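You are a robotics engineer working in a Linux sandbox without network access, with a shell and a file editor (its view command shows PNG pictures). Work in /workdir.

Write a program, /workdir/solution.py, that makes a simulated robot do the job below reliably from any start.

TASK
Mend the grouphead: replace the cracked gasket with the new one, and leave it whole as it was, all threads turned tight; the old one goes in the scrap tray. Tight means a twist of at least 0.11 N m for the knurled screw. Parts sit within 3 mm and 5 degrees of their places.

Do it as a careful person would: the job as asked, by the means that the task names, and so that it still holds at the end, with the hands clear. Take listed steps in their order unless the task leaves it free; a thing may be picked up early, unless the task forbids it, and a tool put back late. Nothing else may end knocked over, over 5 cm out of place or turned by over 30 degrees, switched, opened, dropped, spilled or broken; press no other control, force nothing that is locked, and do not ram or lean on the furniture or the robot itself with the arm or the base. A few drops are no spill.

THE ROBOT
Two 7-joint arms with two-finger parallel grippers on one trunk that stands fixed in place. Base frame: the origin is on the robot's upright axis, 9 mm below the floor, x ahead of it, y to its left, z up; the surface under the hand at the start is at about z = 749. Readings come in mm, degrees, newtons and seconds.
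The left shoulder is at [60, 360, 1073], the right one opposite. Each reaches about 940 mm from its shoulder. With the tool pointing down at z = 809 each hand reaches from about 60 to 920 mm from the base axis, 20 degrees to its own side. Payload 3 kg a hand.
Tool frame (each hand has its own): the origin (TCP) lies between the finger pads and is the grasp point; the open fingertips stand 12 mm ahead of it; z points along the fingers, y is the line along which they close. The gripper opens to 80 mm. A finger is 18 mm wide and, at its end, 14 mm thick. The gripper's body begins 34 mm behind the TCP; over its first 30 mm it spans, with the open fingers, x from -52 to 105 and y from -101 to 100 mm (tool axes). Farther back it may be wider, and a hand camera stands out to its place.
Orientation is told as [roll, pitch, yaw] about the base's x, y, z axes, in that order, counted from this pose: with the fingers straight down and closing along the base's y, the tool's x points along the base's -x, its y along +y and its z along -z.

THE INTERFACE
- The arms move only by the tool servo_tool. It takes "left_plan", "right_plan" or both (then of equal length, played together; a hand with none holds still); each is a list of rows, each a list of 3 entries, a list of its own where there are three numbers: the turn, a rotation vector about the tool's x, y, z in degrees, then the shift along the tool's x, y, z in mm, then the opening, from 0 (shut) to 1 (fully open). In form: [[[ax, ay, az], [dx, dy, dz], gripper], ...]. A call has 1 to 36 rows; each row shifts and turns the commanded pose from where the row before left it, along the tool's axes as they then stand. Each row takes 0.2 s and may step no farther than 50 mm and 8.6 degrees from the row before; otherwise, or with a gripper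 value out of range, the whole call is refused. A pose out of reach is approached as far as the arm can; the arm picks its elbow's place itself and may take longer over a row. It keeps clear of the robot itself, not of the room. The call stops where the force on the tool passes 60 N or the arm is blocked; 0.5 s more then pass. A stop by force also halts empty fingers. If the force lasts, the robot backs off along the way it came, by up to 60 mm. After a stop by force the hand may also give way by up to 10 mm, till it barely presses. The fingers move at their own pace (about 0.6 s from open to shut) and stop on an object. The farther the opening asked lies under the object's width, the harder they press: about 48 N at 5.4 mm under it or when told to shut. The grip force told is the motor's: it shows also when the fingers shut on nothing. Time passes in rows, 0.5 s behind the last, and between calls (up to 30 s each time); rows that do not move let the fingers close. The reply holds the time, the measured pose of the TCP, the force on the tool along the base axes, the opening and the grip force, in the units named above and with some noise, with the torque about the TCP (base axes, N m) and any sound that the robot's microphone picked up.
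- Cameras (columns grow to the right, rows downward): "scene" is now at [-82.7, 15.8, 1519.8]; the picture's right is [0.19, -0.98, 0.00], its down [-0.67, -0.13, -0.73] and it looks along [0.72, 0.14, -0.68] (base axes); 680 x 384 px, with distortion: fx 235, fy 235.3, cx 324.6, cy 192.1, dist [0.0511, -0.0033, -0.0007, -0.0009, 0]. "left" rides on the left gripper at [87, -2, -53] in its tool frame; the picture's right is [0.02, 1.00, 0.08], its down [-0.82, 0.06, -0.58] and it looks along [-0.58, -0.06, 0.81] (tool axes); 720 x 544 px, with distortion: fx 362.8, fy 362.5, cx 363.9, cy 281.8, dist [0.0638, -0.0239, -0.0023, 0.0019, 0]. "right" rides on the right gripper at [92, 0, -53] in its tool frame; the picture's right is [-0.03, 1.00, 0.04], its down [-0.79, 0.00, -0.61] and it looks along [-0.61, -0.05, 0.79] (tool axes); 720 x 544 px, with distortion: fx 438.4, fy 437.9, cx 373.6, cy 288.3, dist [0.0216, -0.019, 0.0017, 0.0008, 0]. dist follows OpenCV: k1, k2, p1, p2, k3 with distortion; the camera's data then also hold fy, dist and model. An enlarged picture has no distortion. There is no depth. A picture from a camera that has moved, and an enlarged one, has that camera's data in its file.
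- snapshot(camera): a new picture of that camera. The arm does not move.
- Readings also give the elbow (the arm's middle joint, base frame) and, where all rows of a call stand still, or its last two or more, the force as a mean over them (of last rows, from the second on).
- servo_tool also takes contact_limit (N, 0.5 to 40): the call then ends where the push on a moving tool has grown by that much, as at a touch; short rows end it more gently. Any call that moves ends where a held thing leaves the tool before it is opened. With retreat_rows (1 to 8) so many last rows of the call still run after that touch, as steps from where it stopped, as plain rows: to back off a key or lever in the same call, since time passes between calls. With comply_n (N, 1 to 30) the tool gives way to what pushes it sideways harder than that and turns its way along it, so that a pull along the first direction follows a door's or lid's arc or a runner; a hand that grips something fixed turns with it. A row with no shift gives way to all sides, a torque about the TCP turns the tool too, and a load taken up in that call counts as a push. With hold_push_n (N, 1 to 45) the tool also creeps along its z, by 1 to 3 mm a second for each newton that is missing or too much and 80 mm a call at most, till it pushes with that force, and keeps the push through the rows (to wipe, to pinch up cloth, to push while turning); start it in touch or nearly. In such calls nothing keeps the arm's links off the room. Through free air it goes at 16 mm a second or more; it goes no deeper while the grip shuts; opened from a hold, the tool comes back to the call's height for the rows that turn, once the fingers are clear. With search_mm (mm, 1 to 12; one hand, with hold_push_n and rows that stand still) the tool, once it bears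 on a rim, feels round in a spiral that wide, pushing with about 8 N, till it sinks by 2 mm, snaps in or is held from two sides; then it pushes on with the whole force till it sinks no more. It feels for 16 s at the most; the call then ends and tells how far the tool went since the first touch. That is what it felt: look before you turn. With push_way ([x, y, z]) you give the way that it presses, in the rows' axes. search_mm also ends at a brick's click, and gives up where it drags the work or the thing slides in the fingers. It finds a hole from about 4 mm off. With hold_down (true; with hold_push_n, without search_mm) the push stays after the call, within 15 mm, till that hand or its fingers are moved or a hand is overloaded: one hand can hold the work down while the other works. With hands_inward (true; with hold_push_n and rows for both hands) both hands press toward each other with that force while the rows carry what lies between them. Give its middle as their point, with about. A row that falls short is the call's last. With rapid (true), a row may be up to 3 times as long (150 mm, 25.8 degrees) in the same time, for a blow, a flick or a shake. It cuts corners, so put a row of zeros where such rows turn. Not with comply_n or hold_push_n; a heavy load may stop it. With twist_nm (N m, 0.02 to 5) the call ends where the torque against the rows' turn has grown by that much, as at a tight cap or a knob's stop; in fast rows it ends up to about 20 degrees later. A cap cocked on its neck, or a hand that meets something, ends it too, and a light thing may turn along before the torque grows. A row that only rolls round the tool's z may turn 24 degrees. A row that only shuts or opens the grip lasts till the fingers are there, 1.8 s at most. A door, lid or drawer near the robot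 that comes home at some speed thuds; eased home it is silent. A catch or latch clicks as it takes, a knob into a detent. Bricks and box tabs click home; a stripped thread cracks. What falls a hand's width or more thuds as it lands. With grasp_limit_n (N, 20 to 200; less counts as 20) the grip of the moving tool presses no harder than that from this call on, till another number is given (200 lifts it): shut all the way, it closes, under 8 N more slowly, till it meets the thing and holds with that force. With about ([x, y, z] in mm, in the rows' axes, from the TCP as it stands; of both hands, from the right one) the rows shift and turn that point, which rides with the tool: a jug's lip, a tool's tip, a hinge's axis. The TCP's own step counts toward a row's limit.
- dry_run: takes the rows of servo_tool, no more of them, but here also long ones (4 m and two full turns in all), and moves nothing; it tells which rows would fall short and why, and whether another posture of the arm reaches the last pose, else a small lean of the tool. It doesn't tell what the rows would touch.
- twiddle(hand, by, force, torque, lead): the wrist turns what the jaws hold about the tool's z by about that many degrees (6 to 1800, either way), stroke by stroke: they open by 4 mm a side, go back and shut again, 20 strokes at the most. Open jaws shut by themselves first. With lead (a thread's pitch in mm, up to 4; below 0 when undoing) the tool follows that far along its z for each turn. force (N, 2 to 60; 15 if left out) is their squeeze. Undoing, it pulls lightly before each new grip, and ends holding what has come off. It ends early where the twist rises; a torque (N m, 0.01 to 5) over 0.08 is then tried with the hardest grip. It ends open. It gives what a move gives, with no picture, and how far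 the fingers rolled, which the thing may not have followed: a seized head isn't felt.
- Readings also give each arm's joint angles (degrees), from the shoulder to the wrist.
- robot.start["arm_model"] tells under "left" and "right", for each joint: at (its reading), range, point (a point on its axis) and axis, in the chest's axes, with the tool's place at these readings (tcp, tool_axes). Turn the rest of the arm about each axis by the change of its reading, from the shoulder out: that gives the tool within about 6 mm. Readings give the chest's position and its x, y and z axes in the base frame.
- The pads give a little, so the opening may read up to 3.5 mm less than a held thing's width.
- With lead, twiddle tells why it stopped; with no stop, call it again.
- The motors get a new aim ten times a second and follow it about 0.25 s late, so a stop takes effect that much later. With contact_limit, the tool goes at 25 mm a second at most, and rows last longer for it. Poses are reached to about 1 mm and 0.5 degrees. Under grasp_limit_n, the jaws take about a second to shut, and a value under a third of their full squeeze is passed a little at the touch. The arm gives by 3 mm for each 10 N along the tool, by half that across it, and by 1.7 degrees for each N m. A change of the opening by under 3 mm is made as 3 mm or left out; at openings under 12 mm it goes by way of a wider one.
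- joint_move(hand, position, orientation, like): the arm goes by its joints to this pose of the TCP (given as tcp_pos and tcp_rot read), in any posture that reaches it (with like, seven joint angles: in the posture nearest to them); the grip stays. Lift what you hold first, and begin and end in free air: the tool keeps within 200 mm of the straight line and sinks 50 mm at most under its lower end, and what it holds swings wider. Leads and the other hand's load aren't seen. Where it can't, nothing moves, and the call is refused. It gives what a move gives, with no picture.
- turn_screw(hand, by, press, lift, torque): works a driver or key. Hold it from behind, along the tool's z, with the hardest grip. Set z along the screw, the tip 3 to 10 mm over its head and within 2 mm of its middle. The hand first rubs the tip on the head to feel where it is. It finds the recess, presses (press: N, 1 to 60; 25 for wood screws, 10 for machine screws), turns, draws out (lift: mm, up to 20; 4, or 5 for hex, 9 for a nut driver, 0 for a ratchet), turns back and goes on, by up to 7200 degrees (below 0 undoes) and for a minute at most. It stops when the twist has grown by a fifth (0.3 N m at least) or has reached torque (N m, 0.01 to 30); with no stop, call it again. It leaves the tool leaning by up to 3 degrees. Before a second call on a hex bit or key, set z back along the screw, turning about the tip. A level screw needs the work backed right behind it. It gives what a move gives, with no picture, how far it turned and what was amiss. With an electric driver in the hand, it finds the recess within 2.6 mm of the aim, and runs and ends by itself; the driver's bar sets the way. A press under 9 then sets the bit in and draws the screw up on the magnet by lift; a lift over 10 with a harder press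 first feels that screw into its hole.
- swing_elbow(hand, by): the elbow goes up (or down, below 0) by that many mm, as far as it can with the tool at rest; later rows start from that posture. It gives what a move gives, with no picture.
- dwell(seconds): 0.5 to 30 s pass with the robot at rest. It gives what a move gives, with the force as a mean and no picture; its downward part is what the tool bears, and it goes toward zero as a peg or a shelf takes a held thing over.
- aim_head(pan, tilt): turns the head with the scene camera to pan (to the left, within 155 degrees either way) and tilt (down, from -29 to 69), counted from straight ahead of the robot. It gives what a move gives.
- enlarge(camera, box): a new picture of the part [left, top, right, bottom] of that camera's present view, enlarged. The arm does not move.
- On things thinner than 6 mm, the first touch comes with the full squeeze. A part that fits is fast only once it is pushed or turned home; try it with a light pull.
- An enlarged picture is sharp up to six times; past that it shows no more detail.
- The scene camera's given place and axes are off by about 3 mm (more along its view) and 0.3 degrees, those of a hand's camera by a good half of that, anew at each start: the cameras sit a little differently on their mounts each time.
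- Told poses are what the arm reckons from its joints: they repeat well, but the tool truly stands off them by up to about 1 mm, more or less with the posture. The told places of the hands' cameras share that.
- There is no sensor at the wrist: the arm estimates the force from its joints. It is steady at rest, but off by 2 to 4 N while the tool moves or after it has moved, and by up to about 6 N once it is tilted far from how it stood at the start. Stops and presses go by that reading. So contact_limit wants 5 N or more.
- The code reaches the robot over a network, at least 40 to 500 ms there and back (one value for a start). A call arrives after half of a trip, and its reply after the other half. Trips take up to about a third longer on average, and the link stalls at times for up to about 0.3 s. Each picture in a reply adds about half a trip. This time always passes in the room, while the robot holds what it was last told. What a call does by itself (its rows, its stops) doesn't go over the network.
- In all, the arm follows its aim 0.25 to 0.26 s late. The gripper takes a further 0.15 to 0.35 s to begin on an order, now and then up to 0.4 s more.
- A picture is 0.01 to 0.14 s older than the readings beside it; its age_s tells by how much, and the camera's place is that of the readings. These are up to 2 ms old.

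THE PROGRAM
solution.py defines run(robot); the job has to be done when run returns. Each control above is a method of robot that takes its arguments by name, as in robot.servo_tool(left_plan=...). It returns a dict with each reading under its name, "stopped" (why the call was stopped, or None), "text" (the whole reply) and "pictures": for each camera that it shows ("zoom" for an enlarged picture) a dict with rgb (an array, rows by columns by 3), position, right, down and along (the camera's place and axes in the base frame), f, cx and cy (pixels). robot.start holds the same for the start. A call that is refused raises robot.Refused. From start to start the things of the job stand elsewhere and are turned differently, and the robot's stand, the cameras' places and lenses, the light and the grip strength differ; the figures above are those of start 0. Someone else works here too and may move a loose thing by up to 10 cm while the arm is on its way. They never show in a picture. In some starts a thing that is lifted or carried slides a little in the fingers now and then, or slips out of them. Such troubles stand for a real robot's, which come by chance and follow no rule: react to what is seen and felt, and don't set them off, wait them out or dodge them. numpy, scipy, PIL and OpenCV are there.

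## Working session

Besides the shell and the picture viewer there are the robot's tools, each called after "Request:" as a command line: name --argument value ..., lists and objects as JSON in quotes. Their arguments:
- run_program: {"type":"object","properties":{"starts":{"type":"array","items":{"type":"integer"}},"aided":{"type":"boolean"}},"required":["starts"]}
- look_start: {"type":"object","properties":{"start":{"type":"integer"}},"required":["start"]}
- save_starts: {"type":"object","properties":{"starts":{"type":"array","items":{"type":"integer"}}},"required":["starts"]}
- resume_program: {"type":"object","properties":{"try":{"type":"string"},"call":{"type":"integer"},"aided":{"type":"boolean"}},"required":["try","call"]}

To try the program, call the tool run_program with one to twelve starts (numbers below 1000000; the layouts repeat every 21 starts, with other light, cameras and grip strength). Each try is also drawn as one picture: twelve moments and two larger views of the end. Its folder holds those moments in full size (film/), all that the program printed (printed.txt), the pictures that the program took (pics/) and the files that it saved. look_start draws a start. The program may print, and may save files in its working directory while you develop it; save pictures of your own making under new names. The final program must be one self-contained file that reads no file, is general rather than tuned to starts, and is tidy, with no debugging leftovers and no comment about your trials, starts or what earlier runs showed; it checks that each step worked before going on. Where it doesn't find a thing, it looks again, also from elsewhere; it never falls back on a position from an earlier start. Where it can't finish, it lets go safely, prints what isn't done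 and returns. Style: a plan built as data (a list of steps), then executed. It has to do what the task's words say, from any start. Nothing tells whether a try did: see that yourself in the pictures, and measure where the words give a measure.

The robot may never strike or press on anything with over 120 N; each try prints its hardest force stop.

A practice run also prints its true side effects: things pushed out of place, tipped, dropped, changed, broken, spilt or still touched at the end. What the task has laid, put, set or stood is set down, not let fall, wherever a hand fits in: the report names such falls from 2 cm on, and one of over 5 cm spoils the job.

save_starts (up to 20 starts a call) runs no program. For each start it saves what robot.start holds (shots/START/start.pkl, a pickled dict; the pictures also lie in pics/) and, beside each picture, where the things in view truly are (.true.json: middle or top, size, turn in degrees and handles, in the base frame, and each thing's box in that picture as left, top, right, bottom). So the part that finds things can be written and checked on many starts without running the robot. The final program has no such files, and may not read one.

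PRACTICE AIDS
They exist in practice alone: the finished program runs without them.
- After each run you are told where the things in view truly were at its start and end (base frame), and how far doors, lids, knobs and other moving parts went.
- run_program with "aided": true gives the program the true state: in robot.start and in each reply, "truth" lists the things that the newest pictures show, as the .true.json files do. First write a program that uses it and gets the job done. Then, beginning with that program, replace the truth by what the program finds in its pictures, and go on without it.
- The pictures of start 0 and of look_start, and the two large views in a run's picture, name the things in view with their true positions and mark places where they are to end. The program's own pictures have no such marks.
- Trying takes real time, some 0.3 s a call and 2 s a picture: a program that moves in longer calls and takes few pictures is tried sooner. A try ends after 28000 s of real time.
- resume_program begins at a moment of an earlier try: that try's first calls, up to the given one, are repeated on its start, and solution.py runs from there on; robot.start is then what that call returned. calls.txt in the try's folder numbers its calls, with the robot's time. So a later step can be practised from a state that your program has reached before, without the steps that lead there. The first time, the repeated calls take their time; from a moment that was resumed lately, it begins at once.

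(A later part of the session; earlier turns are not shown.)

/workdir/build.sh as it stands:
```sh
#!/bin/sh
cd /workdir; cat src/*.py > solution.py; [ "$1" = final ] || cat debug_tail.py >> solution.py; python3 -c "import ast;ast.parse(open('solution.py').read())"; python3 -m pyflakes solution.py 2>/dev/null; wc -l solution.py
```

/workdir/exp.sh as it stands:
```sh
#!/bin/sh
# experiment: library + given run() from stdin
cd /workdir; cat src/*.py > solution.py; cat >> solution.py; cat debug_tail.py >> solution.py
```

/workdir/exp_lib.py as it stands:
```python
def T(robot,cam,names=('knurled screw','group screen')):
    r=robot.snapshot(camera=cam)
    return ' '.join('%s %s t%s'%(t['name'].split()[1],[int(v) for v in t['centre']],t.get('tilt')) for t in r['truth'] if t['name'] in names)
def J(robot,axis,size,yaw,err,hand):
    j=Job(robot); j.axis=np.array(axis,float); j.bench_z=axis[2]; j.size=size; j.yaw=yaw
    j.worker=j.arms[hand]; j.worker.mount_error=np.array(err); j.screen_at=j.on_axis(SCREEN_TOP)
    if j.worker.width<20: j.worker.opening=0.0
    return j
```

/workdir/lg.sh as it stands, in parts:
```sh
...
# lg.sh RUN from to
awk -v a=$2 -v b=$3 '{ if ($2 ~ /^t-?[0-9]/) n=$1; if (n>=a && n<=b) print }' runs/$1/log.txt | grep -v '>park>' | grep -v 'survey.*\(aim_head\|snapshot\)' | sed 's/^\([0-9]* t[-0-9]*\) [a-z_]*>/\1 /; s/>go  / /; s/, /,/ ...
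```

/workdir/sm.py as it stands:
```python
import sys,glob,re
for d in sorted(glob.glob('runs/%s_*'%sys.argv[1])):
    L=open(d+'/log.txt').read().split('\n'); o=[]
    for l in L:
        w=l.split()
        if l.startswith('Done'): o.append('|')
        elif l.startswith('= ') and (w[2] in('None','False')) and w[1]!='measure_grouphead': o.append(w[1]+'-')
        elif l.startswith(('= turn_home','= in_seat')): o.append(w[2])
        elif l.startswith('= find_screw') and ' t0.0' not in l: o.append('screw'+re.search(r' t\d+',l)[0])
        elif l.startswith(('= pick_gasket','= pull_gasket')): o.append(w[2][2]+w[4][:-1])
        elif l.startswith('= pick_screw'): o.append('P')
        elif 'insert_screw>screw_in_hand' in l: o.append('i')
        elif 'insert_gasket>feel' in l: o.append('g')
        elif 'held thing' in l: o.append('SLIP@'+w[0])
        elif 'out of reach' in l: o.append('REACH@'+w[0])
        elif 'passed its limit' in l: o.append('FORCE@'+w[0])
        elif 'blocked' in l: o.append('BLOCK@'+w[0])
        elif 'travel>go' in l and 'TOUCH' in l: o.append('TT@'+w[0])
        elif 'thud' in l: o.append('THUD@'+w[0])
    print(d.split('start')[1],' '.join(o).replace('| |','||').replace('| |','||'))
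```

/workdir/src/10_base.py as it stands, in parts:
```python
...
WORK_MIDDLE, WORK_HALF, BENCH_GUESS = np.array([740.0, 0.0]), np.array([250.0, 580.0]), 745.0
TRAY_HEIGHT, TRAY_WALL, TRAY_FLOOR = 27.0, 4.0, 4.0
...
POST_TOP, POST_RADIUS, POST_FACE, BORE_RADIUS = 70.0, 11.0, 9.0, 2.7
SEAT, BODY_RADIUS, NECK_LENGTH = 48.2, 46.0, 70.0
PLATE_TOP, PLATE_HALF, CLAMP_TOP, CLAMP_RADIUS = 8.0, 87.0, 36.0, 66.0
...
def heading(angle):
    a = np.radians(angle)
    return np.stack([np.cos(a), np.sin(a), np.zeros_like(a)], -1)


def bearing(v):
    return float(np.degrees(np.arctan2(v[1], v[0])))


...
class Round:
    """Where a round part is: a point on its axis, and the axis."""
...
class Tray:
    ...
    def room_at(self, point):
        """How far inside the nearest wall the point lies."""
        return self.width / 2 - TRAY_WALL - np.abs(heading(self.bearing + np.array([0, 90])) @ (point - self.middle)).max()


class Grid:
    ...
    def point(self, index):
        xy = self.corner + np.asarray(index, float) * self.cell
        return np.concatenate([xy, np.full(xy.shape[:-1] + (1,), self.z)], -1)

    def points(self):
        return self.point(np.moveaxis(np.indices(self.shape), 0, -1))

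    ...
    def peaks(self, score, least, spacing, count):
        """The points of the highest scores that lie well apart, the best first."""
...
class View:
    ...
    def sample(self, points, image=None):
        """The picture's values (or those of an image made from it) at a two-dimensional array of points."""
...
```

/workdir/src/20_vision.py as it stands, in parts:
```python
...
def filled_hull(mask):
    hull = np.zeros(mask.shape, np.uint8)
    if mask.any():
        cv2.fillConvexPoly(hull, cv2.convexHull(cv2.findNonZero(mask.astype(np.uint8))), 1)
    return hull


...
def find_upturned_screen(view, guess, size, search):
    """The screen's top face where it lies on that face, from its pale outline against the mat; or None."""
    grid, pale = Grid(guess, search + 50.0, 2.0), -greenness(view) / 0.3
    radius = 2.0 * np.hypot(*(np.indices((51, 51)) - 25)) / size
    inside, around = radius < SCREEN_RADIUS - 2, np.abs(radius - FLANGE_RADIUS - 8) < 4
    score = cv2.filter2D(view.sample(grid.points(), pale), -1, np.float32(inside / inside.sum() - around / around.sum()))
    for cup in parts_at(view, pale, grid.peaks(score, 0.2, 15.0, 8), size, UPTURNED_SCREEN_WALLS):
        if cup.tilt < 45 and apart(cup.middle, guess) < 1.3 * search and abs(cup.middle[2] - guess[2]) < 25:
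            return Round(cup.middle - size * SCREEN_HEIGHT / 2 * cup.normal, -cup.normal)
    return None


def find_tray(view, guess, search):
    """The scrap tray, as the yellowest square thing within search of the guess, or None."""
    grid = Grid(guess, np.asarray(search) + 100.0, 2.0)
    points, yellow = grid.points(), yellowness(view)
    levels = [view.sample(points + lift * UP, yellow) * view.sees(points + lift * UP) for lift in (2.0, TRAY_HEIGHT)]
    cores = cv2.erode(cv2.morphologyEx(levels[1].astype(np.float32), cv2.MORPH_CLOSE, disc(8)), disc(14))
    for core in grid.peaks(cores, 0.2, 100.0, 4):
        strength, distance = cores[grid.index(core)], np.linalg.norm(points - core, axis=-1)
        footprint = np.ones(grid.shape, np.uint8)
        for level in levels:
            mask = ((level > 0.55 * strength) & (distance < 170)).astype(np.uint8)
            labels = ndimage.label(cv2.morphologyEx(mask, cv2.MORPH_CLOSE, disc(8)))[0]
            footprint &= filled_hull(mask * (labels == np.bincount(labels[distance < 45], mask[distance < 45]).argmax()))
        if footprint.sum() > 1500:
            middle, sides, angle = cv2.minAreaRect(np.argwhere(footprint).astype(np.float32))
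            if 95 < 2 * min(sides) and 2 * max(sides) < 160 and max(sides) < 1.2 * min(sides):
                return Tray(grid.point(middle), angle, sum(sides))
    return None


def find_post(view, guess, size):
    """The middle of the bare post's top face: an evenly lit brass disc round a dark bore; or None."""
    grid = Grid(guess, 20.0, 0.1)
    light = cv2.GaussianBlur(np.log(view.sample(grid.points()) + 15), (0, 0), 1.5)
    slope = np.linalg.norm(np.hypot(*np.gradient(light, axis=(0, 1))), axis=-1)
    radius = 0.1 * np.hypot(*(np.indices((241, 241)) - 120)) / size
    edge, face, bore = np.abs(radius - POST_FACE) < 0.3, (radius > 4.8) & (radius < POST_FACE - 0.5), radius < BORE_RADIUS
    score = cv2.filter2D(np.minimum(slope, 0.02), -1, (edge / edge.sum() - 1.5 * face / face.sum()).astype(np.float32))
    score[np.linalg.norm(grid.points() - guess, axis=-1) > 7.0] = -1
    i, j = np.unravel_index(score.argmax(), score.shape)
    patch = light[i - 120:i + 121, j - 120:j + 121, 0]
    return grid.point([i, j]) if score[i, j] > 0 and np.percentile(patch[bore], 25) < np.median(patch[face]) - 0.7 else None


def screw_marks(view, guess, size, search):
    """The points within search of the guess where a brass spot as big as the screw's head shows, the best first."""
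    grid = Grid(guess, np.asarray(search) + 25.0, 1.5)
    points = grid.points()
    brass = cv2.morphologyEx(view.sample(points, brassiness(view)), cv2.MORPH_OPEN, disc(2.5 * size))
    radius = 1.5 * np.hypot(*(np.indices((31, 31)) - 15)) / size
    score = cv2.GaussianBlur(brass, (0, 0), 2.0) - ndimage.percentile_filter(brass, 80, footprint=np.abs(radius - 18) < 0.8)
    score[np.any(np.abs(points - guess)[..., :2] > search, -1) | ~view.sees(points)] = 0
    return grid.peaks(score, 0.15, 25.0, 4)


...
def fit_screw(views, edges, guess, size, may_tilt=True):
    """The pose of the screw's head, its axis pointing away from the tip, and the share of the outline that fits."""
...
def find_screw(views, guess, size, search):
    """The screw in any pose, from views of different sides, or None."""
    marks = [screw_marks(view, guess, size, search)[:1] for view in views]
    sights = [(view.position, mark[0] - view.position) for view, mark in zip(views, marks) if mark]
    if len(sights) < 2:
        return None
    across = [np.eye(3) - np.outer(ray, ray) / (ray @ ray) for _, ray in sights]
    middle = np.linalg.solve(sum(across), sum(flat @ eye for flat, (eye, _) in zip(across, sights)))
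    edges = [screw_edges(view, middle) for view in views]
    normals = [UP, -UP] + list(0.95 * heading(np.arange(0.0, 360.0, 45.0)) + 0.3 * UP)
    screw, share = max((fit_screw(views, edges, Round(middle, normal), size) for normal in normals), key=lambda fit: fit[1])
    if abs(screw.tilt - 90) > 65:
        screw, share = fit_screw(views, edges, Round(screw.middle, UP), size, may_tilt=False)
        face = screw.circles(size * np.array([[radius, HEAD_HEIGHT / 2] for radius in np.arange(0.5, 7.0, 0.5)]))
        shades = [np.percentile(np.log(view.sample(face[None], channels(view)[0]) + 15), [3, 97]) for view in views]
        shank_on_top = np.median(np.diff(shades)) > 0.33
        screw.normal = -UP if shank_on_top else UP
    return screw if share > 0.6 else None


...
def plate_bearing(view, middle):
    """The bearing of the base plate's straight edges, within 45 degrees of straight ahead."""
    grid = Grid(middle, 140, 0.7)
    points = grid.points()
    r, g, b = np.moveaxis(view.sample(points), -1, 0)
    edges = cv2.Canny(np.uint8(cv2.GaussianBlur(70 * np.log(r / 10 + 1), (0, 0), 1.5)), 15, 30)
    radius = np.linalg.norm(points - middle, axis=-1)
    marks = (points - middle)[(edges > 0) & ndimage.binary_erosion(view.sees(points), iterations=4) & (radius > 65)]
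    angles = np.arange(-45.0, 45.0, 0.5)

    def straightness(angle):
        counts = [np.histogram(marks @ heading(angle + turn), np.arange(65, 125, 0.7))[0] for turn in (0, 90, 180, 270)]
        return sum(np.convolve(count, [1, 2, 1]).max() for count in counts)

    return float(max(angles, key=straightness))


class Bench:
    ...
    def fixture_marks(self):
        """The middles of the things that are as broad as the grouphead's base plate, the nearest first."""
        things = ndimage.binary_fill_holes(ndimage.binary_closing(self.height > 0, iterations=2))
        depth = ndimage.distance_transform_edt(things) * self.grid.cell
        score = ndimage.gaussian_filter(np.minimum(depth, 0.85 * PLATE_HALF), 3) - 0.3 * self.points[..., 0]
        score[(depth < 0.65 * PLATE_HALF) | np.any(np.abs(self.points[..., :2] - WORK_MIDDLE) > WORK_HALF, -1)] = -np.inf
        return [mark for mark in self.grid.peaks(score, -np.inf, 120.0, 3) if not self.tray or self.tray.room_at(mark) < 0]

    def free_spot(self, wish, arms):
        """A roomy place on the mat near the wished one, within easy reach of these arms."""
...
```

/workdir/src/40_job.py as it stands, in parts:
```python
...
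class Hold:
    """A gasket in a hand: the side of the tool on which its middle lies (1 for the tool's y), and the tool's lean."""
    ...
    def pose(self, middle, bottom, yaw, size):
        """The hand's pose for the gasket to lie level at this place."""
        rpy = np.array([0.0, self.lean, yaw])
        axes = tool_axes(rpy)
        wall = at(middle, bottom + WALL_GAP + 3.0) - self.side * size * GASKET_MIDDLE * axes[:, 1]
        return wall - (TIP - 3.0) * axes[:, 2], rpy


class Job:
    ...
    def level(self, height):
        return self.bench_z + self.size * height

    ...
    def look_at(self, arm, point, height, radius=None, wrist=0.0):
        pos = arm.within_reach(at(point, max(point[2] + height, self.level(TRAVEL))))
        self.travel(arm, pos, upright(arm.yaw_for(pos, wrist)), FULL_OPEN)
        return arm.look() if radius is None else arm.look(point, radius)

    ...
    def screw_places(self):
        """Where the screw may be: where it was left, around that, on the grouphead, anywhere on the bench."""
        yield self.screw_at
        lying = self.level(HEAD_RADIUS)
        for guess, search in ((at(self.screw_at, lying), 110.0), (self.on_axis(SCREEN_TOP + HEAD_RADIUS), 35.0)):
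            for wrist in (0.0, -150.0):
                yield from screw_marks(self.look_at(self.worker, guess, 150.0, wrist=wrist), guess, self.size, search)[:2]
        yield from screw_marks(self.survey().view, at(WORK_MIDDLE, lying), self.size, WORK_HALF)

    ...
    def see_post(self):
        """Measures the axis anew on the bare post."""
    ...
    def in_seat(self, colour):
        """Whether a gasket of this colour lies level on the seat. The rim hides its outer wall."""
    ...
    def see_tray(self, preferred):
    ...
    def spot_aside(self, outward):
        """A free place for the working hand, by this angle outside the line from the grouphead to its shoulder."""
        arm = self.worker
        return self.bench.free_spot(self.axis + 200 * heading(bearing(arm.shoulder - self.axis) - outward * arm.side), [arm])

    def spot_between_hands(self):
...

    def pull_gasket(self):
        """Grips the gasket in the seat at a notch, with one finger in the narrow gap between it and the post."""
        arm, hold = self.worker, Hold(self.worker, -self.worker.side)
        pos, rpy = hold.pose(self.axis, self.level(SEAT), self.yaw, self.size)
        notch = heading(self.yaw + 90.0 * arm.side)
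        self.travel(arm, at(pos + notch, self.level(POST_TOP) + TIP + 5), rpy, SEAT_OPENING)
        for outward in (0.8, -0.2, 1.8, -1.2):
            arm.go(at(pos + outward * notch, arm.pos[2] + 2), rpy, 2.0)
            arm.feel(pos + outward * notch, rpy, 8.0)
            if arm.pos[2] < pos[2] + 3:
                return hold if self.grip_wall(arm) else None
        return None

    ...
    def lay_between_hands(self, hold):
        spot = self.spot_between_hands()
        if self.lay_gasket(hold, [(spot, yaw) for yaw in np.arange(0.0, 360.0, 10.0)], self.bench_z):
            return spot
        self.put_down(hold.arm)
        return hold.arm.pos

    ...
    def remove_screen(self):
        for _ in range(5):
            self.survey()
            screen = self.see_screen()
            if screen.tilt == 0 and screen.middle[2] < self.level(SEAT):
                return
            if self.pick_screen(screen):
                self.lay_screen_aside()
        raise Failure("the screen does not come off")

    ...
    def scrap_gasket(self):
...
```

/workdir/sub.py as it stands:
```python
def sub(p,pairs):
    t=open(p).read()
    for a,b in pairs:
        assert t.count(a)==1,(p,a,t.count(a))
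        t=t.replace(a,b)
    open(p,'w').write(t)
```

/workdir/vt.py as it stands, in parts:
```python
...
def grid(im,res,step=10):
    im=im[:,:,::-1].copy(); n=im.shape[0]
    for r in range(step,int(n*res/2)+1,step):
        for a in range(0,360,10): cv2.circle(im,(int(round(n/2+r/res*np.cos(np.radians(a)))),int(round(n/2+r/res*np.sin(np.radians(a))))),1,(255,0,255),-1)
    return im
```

```bash
cd /workdir && python3 - <<'E'
from sub import sub
sub('src/10_base.py',[('''        return self.width / 2 - TRAY_WALL - np.abs(heading(self.bearing + np.array([0, 90])) @ (point - self.middle)).max()
''','''        offsets = heading(self.bearing + np.array([0, 90])) @ (point - self.middle)
        return self.width / 2 - TRAY_WALL - np.abs(offsets).max()
''')])
sub('src/20_vision.py',[('''    score = cv2.filter2D(view.sample(grid.points(), pale), -1, np.float32(inside / inside.sum() - around / around.sum()))
''','''    pattern = np.float32(inside / inside.sum() - around / around.sum())
    score = cv2.filter2D(view.sample(grid.points(), pale), -1, pattern)
'''),
('''            footprint &= filled_hull(mask * (labels == np.bincount(labels[distance < 45], mask[distance < 45]).argmax()))
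''','''            label = np.bincount(labels[distance < 45], mask[distance < 45]).argmax()
            footprint &= filled_hull(mask * (labels == label))
'''),
('''    edge, face, bore = np.abs(radius - POST_FACE) < 0.3, (radius > 4.8) & (radius < POST_FACE - 0.5), radius < BORE_RADIUS
''','''    edge, face = np.abs(radius - POST_FACE) < 0.3, (radius > 4.8) & (radius < POST_FACE - 0.5)
'''),
('''    return grid.point([i, j]) if score[i, j] > 0 and np.percentile(patch[bore], 25) < np.median(patch[face]) - 0.7 else None
''','''    dark_bore = np.percentile(patch[radius < BORE_RADIUS], 25) < np.median(patch[face]) - 0.7
    return grid.point([i, j]) if score[i, j] > 0 and dark_bore else None
'''),
('''    score = cv2.GaussianBlur(brass, (0, 0), 2.0) - ndimage.percentile_filter(brass, 80, footprint=np.abs(radius - 18) < 0.8)
''','''    around = ndimage.percentile_filter(brass, 80, footprint=np.abs(radius - 18) < 0.8)
    score = cv2.GaussianBlur(brass, (0, 0), 2.0) - around
'''),
('''    screw, share = max((fit_screw(views, edges, Round(middle, normal), size) for normal in normals), key=lambda fit: fit[1])
''','''    fits = [fit_screw(views, edges, Round(middle, normal), size) for normal in normals]
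    screw, share = max(fits, key=lambda fit: fit[1])
'''),
('''        score[(depth < 0.65 * PLATE_HALF) | np.any(np.abs(self.points[..., :2] - WORK_MIDDLE) > WORK_HALF, -1)] = -np.inf
        return [mark for mark in self.grid.peaks(score, -np.inf, 120.0, 3) if not self.tray or self.tray.room_at(mark) < 0]
''','''        outside = np.any(np.abs(self.points[..., :2] - WORK_MIDDLE) > WORK_HALF, -1)
        score[(depth < 0.65 * PLATE_HALF) | outside] = -np.inf
        marks = self.grid.peaks(score, -np.inf, 120.0, 3)
        return [mark for mark in marks if not self.tray or self.tray.room_at(mark) < 0]
'''),
('''    r, g, b = np.moveaxis(view.sample(points), -1, 0)
    edges = cv2.Canny(np.uint8(cv2.GaussianBlur(70 * np.log(r / 10 + 1), (0, 0), 1.5)), 15, 30)
''','''    red = view.sample(points)[..., 0]
    edges = cv2.Canny(np.uint8(cv2.GaussianBlur(70 * np.log(red / 10 + 1), (0, 0), 1.5)), 15, 30)
''')])
sub('src/40_job.py',[('''                yield from screw_marks(self.look_at(self.worker, guess, 150.0, wrist=wrist), guess, self.size, search)[:2]
''','''                view = self.look_at(self.worker, guess, 150.0, wrist=wrist)
                yield from screw_marks(view, guess, self.size, search)[:2]
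'''),
('''        return self.bench.free_spot(self.axis + 200 * heading(bearing(arm.shoulder - self.axis) - outward * arm.side), [arm])
''','''        wish = self.axis + 200 * heading(bearing(arm.shoulder - self.axis) - outward * arm.side)
        return self.bench.free_spot(wish, [arm])
''')])
E
./build.sh; awk 'length>120{print FILENAME":"FNR": "length}' src/*.py
```

```text
1536 solution.py
```

Request:
run_program --starts '[412,413,414,415,416,417,418,419,420,5021,70022,900023]'

```text
start 412: the program ran to its end; ended at 952 s after 320 calls; force stops 0; side effects: none; picture: runs/063_start412/film.png
truly, at the start (base frame, mm): new gasket middle [792.0, -73.0, 750.0], turned 21.0 degrees; group screen middle [748.0, 180.0, 813.0], turned -77.0 degrees; knurled screw middle [748.0, 180.0, 822.0], turned -77.0 degrees; cracked gasket middle [748.0, 180.0, 801.0], turned -77.0 degrees; scrap tray top [702.0, 413.0, 750.0], turned -93.0 degrees; screw holder middle [694.0, -30.0, 754.0], turned -45.0 degrees; scrap tray middle [702.0, 413.0, 760.0], turned -93.0 degrees; returned grouphead middle [774.0, 186.0, 787.0], turned -77.0 degrees
truly, at the end (base frame, mm): new gasket middle [747.0, 181.0, 801.0], turned -65.0 degrees; group screen middle [747.0, 180.0, 813.0], turned -78.0 degrees; knurled screw middle [747.0, 180.0, 822.0], turned -61.0 degrees; cracked gasket middle [704.0, 410.0, 754.0], turned -53.0 degrees; scrap tray top [702.0, 413.0, 750.0], turned -93.0 degrees; scrap tray middle [702.0, 413.0, 760.0], turned -93.0 degrees
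Done: clear the hands.

start 413: the program ran to its end; ended at 809 s after 319 calls; force stops 0; side effects: none; picture: runs/063_start413/film.png
truly, at the start (base frame, mm): new gasket middle [884.0, -110.0, 736.0], turned -153.0 degrees; group screen middle [754.0, 40.0, 793.0], turned -88.0 degrees; knurled screw middle [754.0, 40.0, 801.0], turned -88.0 degrees; cracked gasket middle [754.0, 40.0, 782.0], turned -88.0 degrees; scrap tray top [720.0, 264.0, 736.0], turned -95.0 degrees; scrap tray middle [720.0, 264.0, 747.0], turned -95.0 degrees; screw holder middle [705.0, -101.0, 740.0], turned -144.0 degrees; returned grouphead middle [779.0, 41.0, 769.0], turned -88.0 degrees
truly, at the end (base frame, mm): new gasket middle [755.0, 39.0, 782.0], turned -135.0 degrees; group screen middle [754.0, 40.0, 793.0], turned -88.0 degrees; knurled screw middle [755.0, 40.0, 801.0], turned -51.0 degrees; cracked gasket middle [724.0, 260.0, 740.0], turned -50.0 degrees; scrap tray top [720.0, 264.0, 736.0], turned -95.0 degrees
Done: clear the hands.

start 414: the program ran to its end; ended at 980 s after 376 calls; force stops 0; side effects: none; picture: runs/063_start414/film.png
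truly, at the start (base frame, mm): 
truly, at the end (base frame, mm): 
Done: clear the hands.

start 415: the program ran to its end; ended at 962 s after 374 calls; force stops 0; side effects: none; picture: runs/063_start415/film.png
truly, at the start (base frame, mm): new gasket middle [792.0, -271.0, 740.0], turned -62.0 degrees; group screen middle [768.0, -116.0, 804.0], turned -92.0 degrees; knurled screw middle [768.0, -116.0, 813.0], turned -92.0 degrees; cracked gasket middle [768.0, -116.0, 791.0], turned -92.0 degrees; scrap tray top [753.0, 122.0, 739.0], turned -103.0 degrees; screw holder middle [676.0, -281.0, 744.0], turned -69.0 degrees; scrap tray middle [753.0, 122.0, 749.0], turned -103.0 degrees; returned grouphead middle [796.0, -117.0, 777.0], turned -92.0 degrees
truly, at the end (base frame, mm): new gasket middle [768.0, -116.0, 791.0], turned -105.0 degrees; group screen middle [768.0, -116.0, 804.0], turned -93.0 degrees; knurled screw middle [768.0, -116.0, 813.0], turned -166.0 degrees; cracked gasket middle [749.0, 127.0, 744.0], turned -117.0 degrees; scrap tray top [753.0, 122.0, 739.0], turned -103.0 degrees
Done: clear the hands.

start 416: the program ran to its end; ended at 908 s after 333 calls; force stops 0; side effects: none; picture: runs/063_start416/film.png
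truly, at the start (base frame, mm): new gasket middle [799.0, -156.0, 754.0], turned 179.0 degrees; group screen middle [750.0, 8.0, 816.0], turned -86.0 degrees; knurled screw middle [750.0, 8.0, 824.0], turned -86.0 degrees; cracked gasket middle [750.0, 8.0, 803.0], turned -86.0 degrees; scrap tray top [718.0, 245.0, 753.0], turned -70.0 degrees; screw holder middle [674.0, -185.0, 758.0], turned -135.0 degrees; scrap tray middle [718.0, 245.0, 763.0], turned -70.0 degrees; returned grouphead middle [777.0, 9.0, 790.0], turned -86.0 degrees
truly, at the end (base frame, mm): new gasket middle [749.0, 9.0, 803.0], turned -167.0 degrees; group screen middle [750.0, 8.0, 816.0], turned -82.0 degrees; knurled screw middle [750.0, 8.0, 824.0], turned -2.0 degrees; cracked gasket middle [716.0, 241.0, 758.0], turned -116.0 degrees; scrap tray top [718.0, 245.0, 753.0], turned -70.0 degrees
Done: clear the hands.

start 417: the program ran to its end; ended at 971 s after 333 calls; force stops 0; side effects: none; picture: runs/063_start417/film.png
truly, at the start (base frame, mm): new gasket middle [774.0, -209.0, 745.0], turned 3.0 degrees; group screen middle [766.0, 6.0, 810.0], turned -97.0 degrees; knurled screw middle [766.0, 6.0, 818.0], turned -97.0 degrees; cracked gasket middle [766.0, 6.0, 797.0], turned -97.0 degrees; scrap tray top [759.0, 259.0, 745.0], turned -113.0 degrees; screw holder middle [608.0, -162.0, 749.0], turned -154.0 degrees; scrap tray middle [759.0, 259.0, 755.0], turned -113.0 degrees; returned grouphead middle [794.0, 2.0, 783.0], turned -97.0 degrees
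truly, at the end (base frame, mm): new gasket middle [766.0, 7.0, 797.0], turned -62.0 degrees; group screen middle [766.0, 5.0, 810.0], turned -103.0 degrees; knurled screw middle [766.0, 6.0, 818.0], turned -86.0 degrees; cracked gasket middle [761.0, 255.0, 749.0], turned -68.0 degrees; scrap tray top [759.0, 258.0, 745.0], turned -113.0 degrees
Done: clear the hands.

start 418: the program ran to its end; ended at 925 s after 328 calls; force stops 0; side effects: none; picture: runs/063_start418/film.png
truly, at the start (base frame, mm): new gasket middle [747.0, -53.0, 735.0], turned -166.0 degrees; group screen middle [753.0, 244.0, 796.0], turned -77.0 degrees; knurled screw middle [753.0, 244.0, 804.0], turned -77.0 degrees; cracked gasket middle [753.0, 244.0, 784.0], turned -77.0 degrees; scrap tray top [674.0, 483.0, 734.0], turned -84.0 degrees
truly, at the end (base frame, mm): new gasket middle [752.0, 244.0, 784.0], turned -170.0 degrees; group screen middle [752.0, 244.0, 796.0], turned -78.0 degrees; knurled screw middle [753.0, 244.0, 804.0], turned -53.0 degrees; cracked gasket middle [678.0, 481.0, 739.0], turned -38.0 degrees; scrap tray top [675.0, 484.0, 734.0], turned -84.0 degrees; scrap tray middle [675.0, 484.0, 744.0], turned -84.0 degrees
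Done: clear the hands.

start 419: the program ran to its end; ended at 870 s after 334 calls; force stops 0; side effects: none; picture: runs/063_start419/film.png
truly, at the start (base frame, mm): new gasket middle [764.0, -75.0, 737.0], turned 76.0 degrees; group screen middle [773.0, 71.0, 793.0], turned -92.0 degrees; knurled screw middle [773.0, 71.0, 801.0], turned -92.0 degrees; cracked gasket middle [773.0, 71.0, 782.0], turned -92.0 degrees; scrap tray top [755.0, 345.0, 737.0], turned -104.0 degrees; screw holder middle [615.0, -55.0, 757.0], turned -60.0 degrees; scrap tray middle [755.0, 345.0, 746.0], turned -104.0 degrees
truly, at the end (base frame, mm): new gasket middle [773.0, 72.0, 782.0], turned 179.0 degrees; group screen middle [773.0, 71.0, 793.0], turned -88.0 degrees; knurled screw middle [773.0, 71.0, 801.0], turned -10.0 degrees; cracked gasket middle [756.0, 342.0, 741.0], turned -59.0 degrees; scrap tray top [755.0, 345.0, 737.0], turned -104.0 degrees
Done: clear the hands.

start 420: the program ran to its end; ended at 1055 s after 374 calls; force stops 0; side effects: none; picture: runs/063_start420/film.png
truly, at the start (base frame, mm): new gasket middle [834.0, -147.0, 753.0], turned 120.0 degrees; group screen middle [780.0, 75.0, 815.0], turned -81.0 degrees; knurled screw middle [780.0, 75.0, 823.0], turned -81.0 degrees; cracked gasket middle [780.0, 75.0, 802.0], turned -81.0 degrees; scrap tray top [725.0, 311.0, 753.0], turned -86.0 degrees; scrap tray middle [725.0, 311.0, 763.0], turned -86.0 degrees; screw holder middle [655.0, -56.0, 774.0], turned -105.0 degrees; returned grouphead middle [807.0, 79.0, 789.0], turned -81.0 degrees
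truly, at the end (base frame, mm): new gasket middle [780.0, 75.0, 802.0], turned 131.0 degrees; group screen middle [781.0, 74.0, 815.0], turned -82.0 degrees; knurled screw middle [780.0, 74.0, 823.0], turned -88.0 degrees; cracked gasket middle [727.0, 309.0, 757.0], turned -40.0 degrees; scrap tray top [725.0, 311.0, 753.0], turned -86.0 degrees
Done: clear the hands.

start 5021: the program ran to its end; ended at 1037 s after 381 calls; force stops 0; side effects: none; picture: runs/063_start5021/film.png
truly, at the start (base frame, mm): 
truly, at the end (base frame, mm): new gasket middle [783.0, -9.0, 785.0], turned -45.0 degrees; group screen middle [783.0, -8.0, 797.0], turned -77.0 degrees; knurled screw middle [782.0, -8.0, 805.0], turned 25.0 degrees; cracked gasket middle [714.0, 253.0, 742.0], turned -54.0 degrees; scrap tray top [712.0, 248.0, 737.0], turned -67.0 degrees
Done: clear the hands.

start 70022: the program ran to its end; ended at 1046 s after 378 calls; force stops 0; side effects: none; picture: runs/063_start70022/film.png
truly, at the start (base frame, mm): new gasket middle [904.0, -218.0, 752.0], turned -131.0 degrees; group screen middle [790.0, -77.0, 813.0], turned -87.0 degrees; knurled screw middle [790.0, -77.0, 821.0], turned -87.0 degrees; cracked gasket middle [790.0, -77.0, 800.0], turned -87.0 degrees; scrap tray top [773.0, 160.0, 751.0], turned -98.0 degrees; screw holder middle [741.0, -265.0, 773.0], turned 111.0 degrees; scrap tray middle [773.0, 160.0, 760.0], turned -98.0 degrees
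truly, at the end (base frame, mm): new gasket middle [789.0, -76.0, 800.0], turned -137.0 degrees; group screen middle [789.0, -76.0, 813.0], turned -88.0 degrees; knurled screw middle [790.0, -76.0, 821.0], turned -148.0 degrees; cracked gasket middle [771.0, 158.0, 755.0], turned -92.0 degrees; scrap tray top [774.0, 159.0, 751.0], turned -98.0 degrees
Done: clear the hands.

start 900023: the program ran to its end; ended at 948 s after 359 calls; force stops 0; side effects: none; picture: runs/063_start900023/film.png
truly, at the start (base frame, mm): new gasket middle [857.0, -161.0, 747.0], turned 165.0 degrees; group screen middle [791.0, 78.0, 808.0], turned -83.0 degrees; knurled screw middle [791.0, 78.0, 816.0], turned -83.0 degrees; cracked gasket middle [791.0, 78.0, 796.0], turned -83.0 degrees; scrap tray top [754.0, 337.0, 747.0], turned -77.0 degrees; screw holder middle [711.0, -117.0, 751.0], turned -62.0 degrees; scrap tray middle [754.0, 337.0, 756.0], turned -77.0 degrees; returned grouphead middle [817.0, 81.0, 783.0], turned -83.0 degrees
truly, at the end (base frame, mm): new gasket middle [791.0, 78.0, 796.0], turned -151.0 degrees; group screen middle [791.0, 77.0, 808.0], turned -80.0 degrees; knurled screw middle [791.0, 78.0, 816.0], turned -13.0 degrees; cracked gasket middle [758.0, 334.0, 751.0], turned -32.0 degrees; scrap tray top [754.0, 337.0, 747.0], turned -77.0 degrees
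Done: clear the hands.
```

```bash
cd /workdir && cp solution.py old/sol_063.py && python3 sm.py 063 | cut -c1-400; python3 -c "
from PIL import Image
a=Image.open('runs/063_start414/film.png'); a.crop((0,600,1280,1000)).save('m.png')"
```

```text
412 ||||| l0 in_seat- || r0 l0 g True || P i | 0.34 ||
413 ||||| l0 in_seat- || r24 l0 g True || P i | 0.31 ||
414 ||||| find_post- pull_gasket- r0 in_seat- | find_gasket- l0 | find_post- r0 g True | find_screen- | P i find_head- | 0.33 ||
415 ||||| r0 in_seat- | find_gasket- l0 | r0 g True | pick_screen- find_screen- find_screen- find_upturned_screen- | P i | 0.33 ||
416 |||| deliver- | l0 in_seat- || r0 l0 g True || P i | 0.31 ||
417 ||||| l0 in_seat- || r0 l0 g True || P i | 0.35 ||
418 ||||| l0 in_seat- || r0 l0 g True || P i | 0.30 ||
419 ||||| l0 in_seat- || r0 l0 g True || P i | 0.30 ||
420 ||||| l0 in_seat- || r0 pick_gasket- in_seat- l0 g True || P i | 0.23 ||
5021 ||||| r0 in_seat- | find_gasket- l0 | r0 g g g g g g True || P i | 0.32 ||
70022 ||| SLIP@71 carry- || r0 in_seat- | find_gasket- l0 | r24 r0 g True || P i | 0.27 ||
900023 ||||| l0 in_seat- || r16 l0 g True || P SLIP@254 carry- insert_screw- carry- P i | 0.30 ||
```

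View /workdir/m.png

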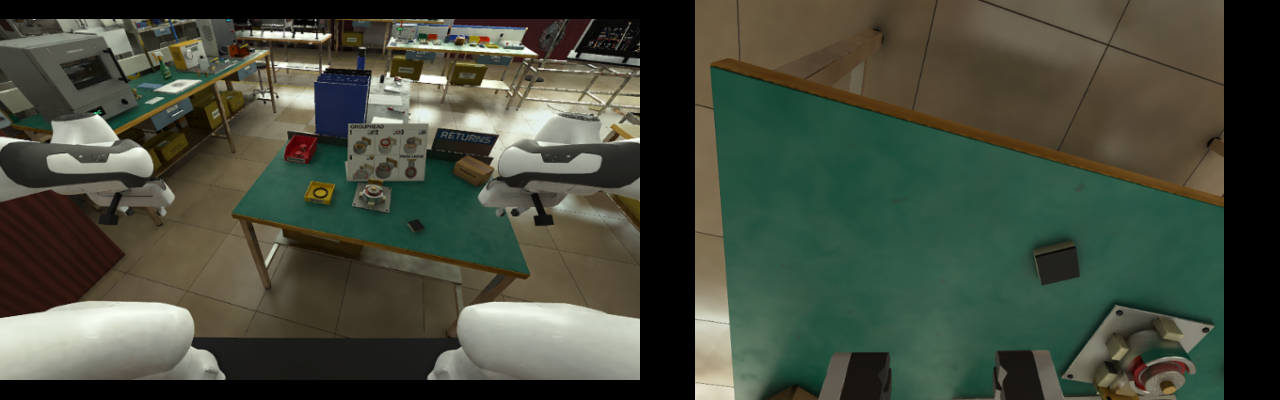

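```bash
cd /workdir && echo 414; grep -E "measured|find_post|pull_gasket" runs/063_start414/log.txt | sed 's/, /,/g; s/stopped in //; s/ (right hand)//' | cut -c1-175 | head -28; echo 416; grep -E "remove_screen>(pick|lay)|= see_screen" runs/063_start416/log.txt | sed 's/, /,/g; s/stopped in //; s/remove_screen>//' | cut -c1-190 | head -16; echo 5021; grep -E "measured|find_post|insert_gasket>(feel|carry)|= fit_walls" runs/063_start5021/log.txt | sed 's/, /,/g; s/stopped in //; s/ (right hand)//' | cut -c1-175 | head -22
```

```text
414
measured [ 752.6  -211.12  741.22] 0.9927001608197886 -15.0 [ 0.77 -1.34  1.06  0.   -0.16 -0.09]
= find_post [ 752.2  -211.32  810.71]
= find_post None
128 t395 remove_gasket>pull_gasket>travel>go  r [743.8,-244.8,865.5] [-0.1,-0.1,-15.0] w80.0 F[0.6,0.4,2.1] M0.07 e1264  
129 t397 remove_gasket>pull_gasket>travel>grip  r [743.8,-244.7,865.6] [-0.1,-0.1,-15.1] w12.2 F[0.7,0.1,1.9] M0.11 e1264  
130 t399 remove_gasket>pull_gasket>travel>go  r [743.5,-243.4,828.2] [-0.1,-0.1,-15.1] w12.2 F[0.0,-0.6,2.6] M0.36 e1246  
131 t400 remove_gasket>pull_gasket>go  r [743.6,-243.6,829.7] [-0.1,-0.1,-15.1] w12.2 F[0.4,-0.3,1.6] M0.24 e1247  
132 t405 remove_gasket>pull_gasket>feel>go  r [744.5,-242.9,809.9] [0.0,-0.1,-15.1] w12.2 F[-0.1,-2.2,0.6] M0.25 e1235 row 18: TOUCH 
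133 t406 remove_gasket>pull_gasket>go  r [742.8,-242.9,811.2] [-0.1,-0.1,-15.1] w12.2 F[-0.3,-3.0,0.8] M0.11 e1237  
134 t408 remove_gasket>pull_gasket>feel>go  r [743.8,-242.7,810.2] [-0.1,-0.1,-15.1] w12.2 F[-0.8,-3.3,1.3] M0.11 e1236 row 6: TOUCH 
135 t409 remove_gasket>pull_gasket>go  r [742.7,-244.3,812.3] [0.4,0.0,-14.6] w12.2 F[0.7,-0.6,1.6] M-0.03 e1238  
136 t410 remove_gasket>pull_gasket>feel>go  r [743.0,-243.9,810.1] [0.4,0.0,-14.6] w12.2 F[1.7,0.4,2.1] M0.17 e1237 row 6: TOUCH 
137 t412 remove_gasket>pull_gasket>go  r [743.6,-241.7,811.5] [-0.2,0.4,-15.1] w12.2 F[1.4,-0.5,1.8] M-0.02 e1236  
138 t413 remove_gasket>pull_gasket>feel>go  r [744.0,-241.6,810.1] [-0.2,0.4,-15.1] w12.2 F[1.0,-0.3,2.1] M0.10 e1235 row 3: TOUCH 
= pull_gasket None
= find_post [ 752.4  -210.72  810.71]
= find_post [ 752.2  -211.32  810.71]
155 t448 remove_gasket>pull_gasket>travel>go  r [742.7,-242.0,865.4] [0.0,-0.1,-14.7] w79.7 F[1.1,-0.4,2.4] M-0.05 e1264  
156 t450 remove_gasket>pull_gasket>travel>grip  r [742.8,-242.1,865.6] [0.0,-0.1,-14.8] w12.2 F[1.2,0.2,2.1] M-0.03 e1264  
157 t452 remove_gasket>pull_gasket>travel>go  r [743.3,-242.9,828.0] [0.0,-0.1,-14.8] w12.2 F[1.9,-0.6,3.0] M0.09 e1246  
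158 t453 remove_gasket>pull_gasket>go  r [743.1,-243.0,830.1] [0.0,-0.1,-15.3] w12.2 F[0.4,0.0,3.4] M-0.18 e1247  
159 t457 remove_gasket>pull_gasket>feel>go  r [743.9,-242.8,810.1] [0.0,-0.1,-15.3] w12.2 F[1.5,-1.7,1.3] M0.16 e1236 row 18: TOUCH 
160 t458 remove_gasket>pull_gasket>go  r [744.1,-241.7,811.4] [-0.2,0.4,-14.7] w12.2 F[1.0,-0.2,1.7] M0.10 e1235  
161 t460 remove_gasket>pull_gasket>feel>go  r [743.8,-241.5,806.1] [0.2,0.1,-14.8] w12.2 F[0.9,-1.6,8.0] M0.05 e1233  
162 t462 remove_gasket>pull_gasket>grip_wall>grip  r [744.1,-241.7,805.9] [0.2,-0.1,-14.8] w8.0 F[-0.6,-2.1,8.7] M0.02 e1233  
= pull_gasket H(right 1 0)
= find_post [ 752.1  -210.62  810.71]
= find_post None
416
= see_screen R([750.1    7.93 823.8 ] t0.0 b0)
94 t348 pick_screen>grip_across>travel>go  l [750.1,8.9,878.6] [-0.5,0.0,3.7] w80.0 F[-0.2,-0.8,-0.1] M0.06 e1186  
95 t350 pick_screen>grip_across>travel>grip  l [750.3,9.0,878.7] [-0.5,0.0,3.6] w70.1 F[-0.4,-0.8,-0.4] M0.07 e1186  
96 t352 pick_screen>grip_across>travel>go  l [750.2,8.9,849.2] [-0.5,0.0,3.6] w70.1 F[-0.6,-1.7,0.7] M0.07 e1173  
97 t354 pick_screen>grip_across>go  l [750.2,8.0,825.7] [0.0,0.0,3.6] w70.1 F[-0.9,-1.5,0.4] M0.11 e1159  
98 t356 pick_screen>grip_across>grip  l [750.2,8.0,825.7] [0.0,0.0,3.6] w56.7 F[-0.8,-1.3,0.1] M0.11 e1159  
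99 t357 lay_screen_aside>deliver>carry>go  l [749.9,8.3,843.2] [0.1,0.0,3.6] w56.7 F[0.2,-1.2,-1.0] M-0.15 e1168  
100 t359 lay_screen_aside>deliver>carry  l [599.6,60.4,801.3] [0.0,-0.1,3.6] w56.4 F[0.9,-0.8,-1.0] M-0.04 e1283  
101 t361 lay_screen_aside>deliver>go  l [600.4,59.9,773.4] [0.0,0.0,3.6] w56.4 F[0.1,-0.7,0.3] M0.15 e1267  
102 t363 lay_screen_aside>deliver>feel>go  l [600.6,60.1,773.4] [0.0,0.0,3.6] w56.4 F[-0.7,-1.4,0.5] M0.11 e1267 row 3 (left hand): TOUCH 
103 t364 lay_screen_aside>put_down>go  l [600.9,59.9,773.4] [0.0,0.0,3.6] w56.4 F[-0.3,-1.1,0.0] M0.05 e1266 row 2 (left hand): TOUCH 
104 t365 lay_screen_aside>put_down>let_go>grip  l [599.9,59.9,773.4] [0.0,0.0,3.6] w65.4 F[-0.4,-1.2,0.0] M0.04 e1267  
105 t367 lay_screen_aside>put_down>let_go>go  l [599.8,59.9,797.8] [0.0,0.0,3.6] w65.4 F[-0.1,-0.4,-0.9] M-0.03 e1281  
= see_screen R([599.89  59.51 765.09] t0.0 b0)
= see_screen R([599.61  59.79 765.09] t0.0 b0)
= see_screen R([599.84  59.91 765.09] t0.0 b0)
5021
measured [782.5   -8.81 733.08] 0.996148783632188 15.0 [ 1.13  0.68  0.76 -0.02 -0.11 -0.11]
= find_post [782.3   -8.31 802.81]
= find_post [782.8   -8.61 802.81]
= fit_walls (R([782.55  -8.46 785.38] t0.0 b0) 0.00)
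= fit_walls (R([782.55  -8.46 785.38] t0.0 b0) 0.00)
= find_post [782.45  -8.06 802.81]
= find_post [782.85  -8.76 802.81]
218 t599 fit_gasket>insert_gasket>carry>go  r [826.6,-209.7,828.6] [0.1,-0.3,40.3] w7.9 F[-0.2,-0.1,0.0] M-0.21 e1151  
219 t602 fit_gasket>insert_gasket>carry  r [790.8,-41.4,825.6] [0.3,-1.7,15.3] w7.9 F[-0.1,-0.8,-1.1] M0.00 e1126  
= fit_walls (R([782.98  -8.91 815.45] t2.1 b-162) 0.81)
= find_post [782.75  -8.61 802.81]
224 t608 fit_gasket>insert_gasket>feel>go  r [790.3,-40.8,808.7] [-0.1,0.1,15.0] w7.9 F[0.3,0.1,-0.6] M0.10 e1099 row 8: TOUCH 
227 t613 fit_gasket>insert_gasket>feel>go  r [789.6,-40.6,808.8] [-0.1,0.2,14.9] w7.6 F[0.4,1.3,-1.1] M0.03 e1100 row 9: TOUCH 
232 t620 fit_gasket>insert_gasket>feel>go  r [792.3,-40.8,809.9] [0.1,-0.2,15.0] w7.6 F[0.1,0.5,0.6] M0.01 e1098 row 7: TOUCH 
235 t624 fit_gasket>insert_gasket>feel>go  r [789.5,-42.5,809.8] [0.1,-0.1,15.0] w7.9 F[0.2,0.2,0.9] M0.09 e1107 row 8: TOUCH 
238 t629 fit_gasket>insert_gasket>feel>go  r [791.2,-39.8,809.2] [-0.1,0.2,15.0] w7.9 F[0.0,0.7,0.5] M0.17 e1094 row 8: TOUCH 
243 t637 fit_gasket>insert_gasket>feel>go  r [790.2,-39.8,795.0] [0.1,-0.1,15.0] w7.9 F[-0.8,0.6,1.0] M0.12 e1091 row 17: TOUCH 
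= fit_walls (R([783.21  -9.29 783.17] t3.9 b32) 0.83)
= find_post [782.55  -8.21 802.81]
= find_post [782.95  -8.51 802.81]
```

```bash
cd /workdir && python3 - <<'E'
from sub import sub
sub('src/40_job.py',[('''    def pull_gasket(self):
''','''    def pull_gasket(self, side):
'''),
('''        arm, hold = self.worker, Hold(self.worker, -self.worker.side)
        pos, rpy = hold.pose(self.axis, self.level(SEAT), self.yaw, self.size)
        notch = heading(self.yaw + 90.0 * arm.side)
''','''        arm, hold = self.worker, Hold(self.worker, side)
        pos, rpy = hold.pose(self.axis, self.level(SEAT), self.yaw, self.size)
        notch = heading(self.yaw - 90.0 * side)
'''),
('''        for _ in range(5):
            arm, tray, _ = self.see_tray(self.worker)
            self.see_post()
            hold = self.pull_gasket()
''','''        for side in [-self.worker.side, self.worker.side] * 3:
            arm, tray, _ = self.see_tray(self.worker)
            self.see_post()
            hold = self.pull_gasket(side)
''')])
E
(cat exp_lib.py; cat <<'E'
def run(robot):
    j=J(robot,[752.6,-211.12,741.22],0.9927,-15.0,[0.77,-1.34,1.06,0.,-0.16,-0.09],1)
    j.worker.opening=12.
    j.screen_at=np.array([590.,-250,756])
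    arm,tray,_=j.see_tray(j.worker); j.see_post()
    hold=j.pull_gasket(j.worker.side)
    j.old_at=j.lay_between_hands(hold)
    j.in_seat(darkness)
    j.scrap_gasket()
    print('Done: clear test')
E
) | ./exp.sh
```

```text
(no output)
```

Request:
resume_program --try "063_start414" --call 138

```text
start 414: the program ran to its end; ended at 547 s after 77 calls; force stops 0; side effects: none; picture: runs/064_start414/film.png
truly, at the start (base frame, mm): 
truly, at the end (base frame, mm): 
Done: clear test
```

```bash
cd /workdir && grep -E "pull_gasket|= (in_seat|deliver|carry|find_gasket)" runs/064_start414/log.txt | sed 's/, /,/g; s/stopped in //; s/ (right hand)//' | cut -c1-175 | head -28; ./build.sh
```

```text
21 t449 pull_gasket>travel>go  r [761.8,-177.5,864.8] [-0.2,0.2,-14.7] w79.7 F[0.6,-1.2,2.2] M-0.04 e1236  
22 t451 pull_gasket>travel>grip  r [761.5,-177.7,864.4] [-0.2,0.2,-14.7] w12.2 F[-0.1,-0.2,2.4] M-0.02 e1236  
23 t453 pull_gasket>travel>go  r [761.3,-178.2,828.6] [-0.2,0.2,-14.7] w12.2 F[-0.6,-1.2,4.8] M0.16 e1219  
24 t454 pull_gasket>go  r [761.2,-178.6,830.3] [0.0,-0.3,-15.2] w12.2 F[1.1,-0.1,2.3] M0.11 e1221  
25 t458 pull_gasket>feel>go  r [761.5,-178.5,803.8] [-0.1,-0.3,-15.2] w12.2 F[1.2,0.8,2.4] M0.09 e1207  
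26 t460 pull_gasket>grip_wall>grip  r [760.8,-178.5,804.1] [0.2,-0.2,-15.2] w8.0 F[0.8,-0.1,4.8] M0.12 e1208  
= pull_gasket H(right -1 0)
= carry True
= deliver True
= in_seat False
= find_gasket None
= find_gasket R([641.24 -17.77 746.45] t0.9 b171)
= find_gasket R([640.86 -17.57 746.55] t0.2 b-120)
= carry True
= deliver True
= find_gasket R([801.64  31.78 749.97] t0.8 b169)
1536 solution.py
```

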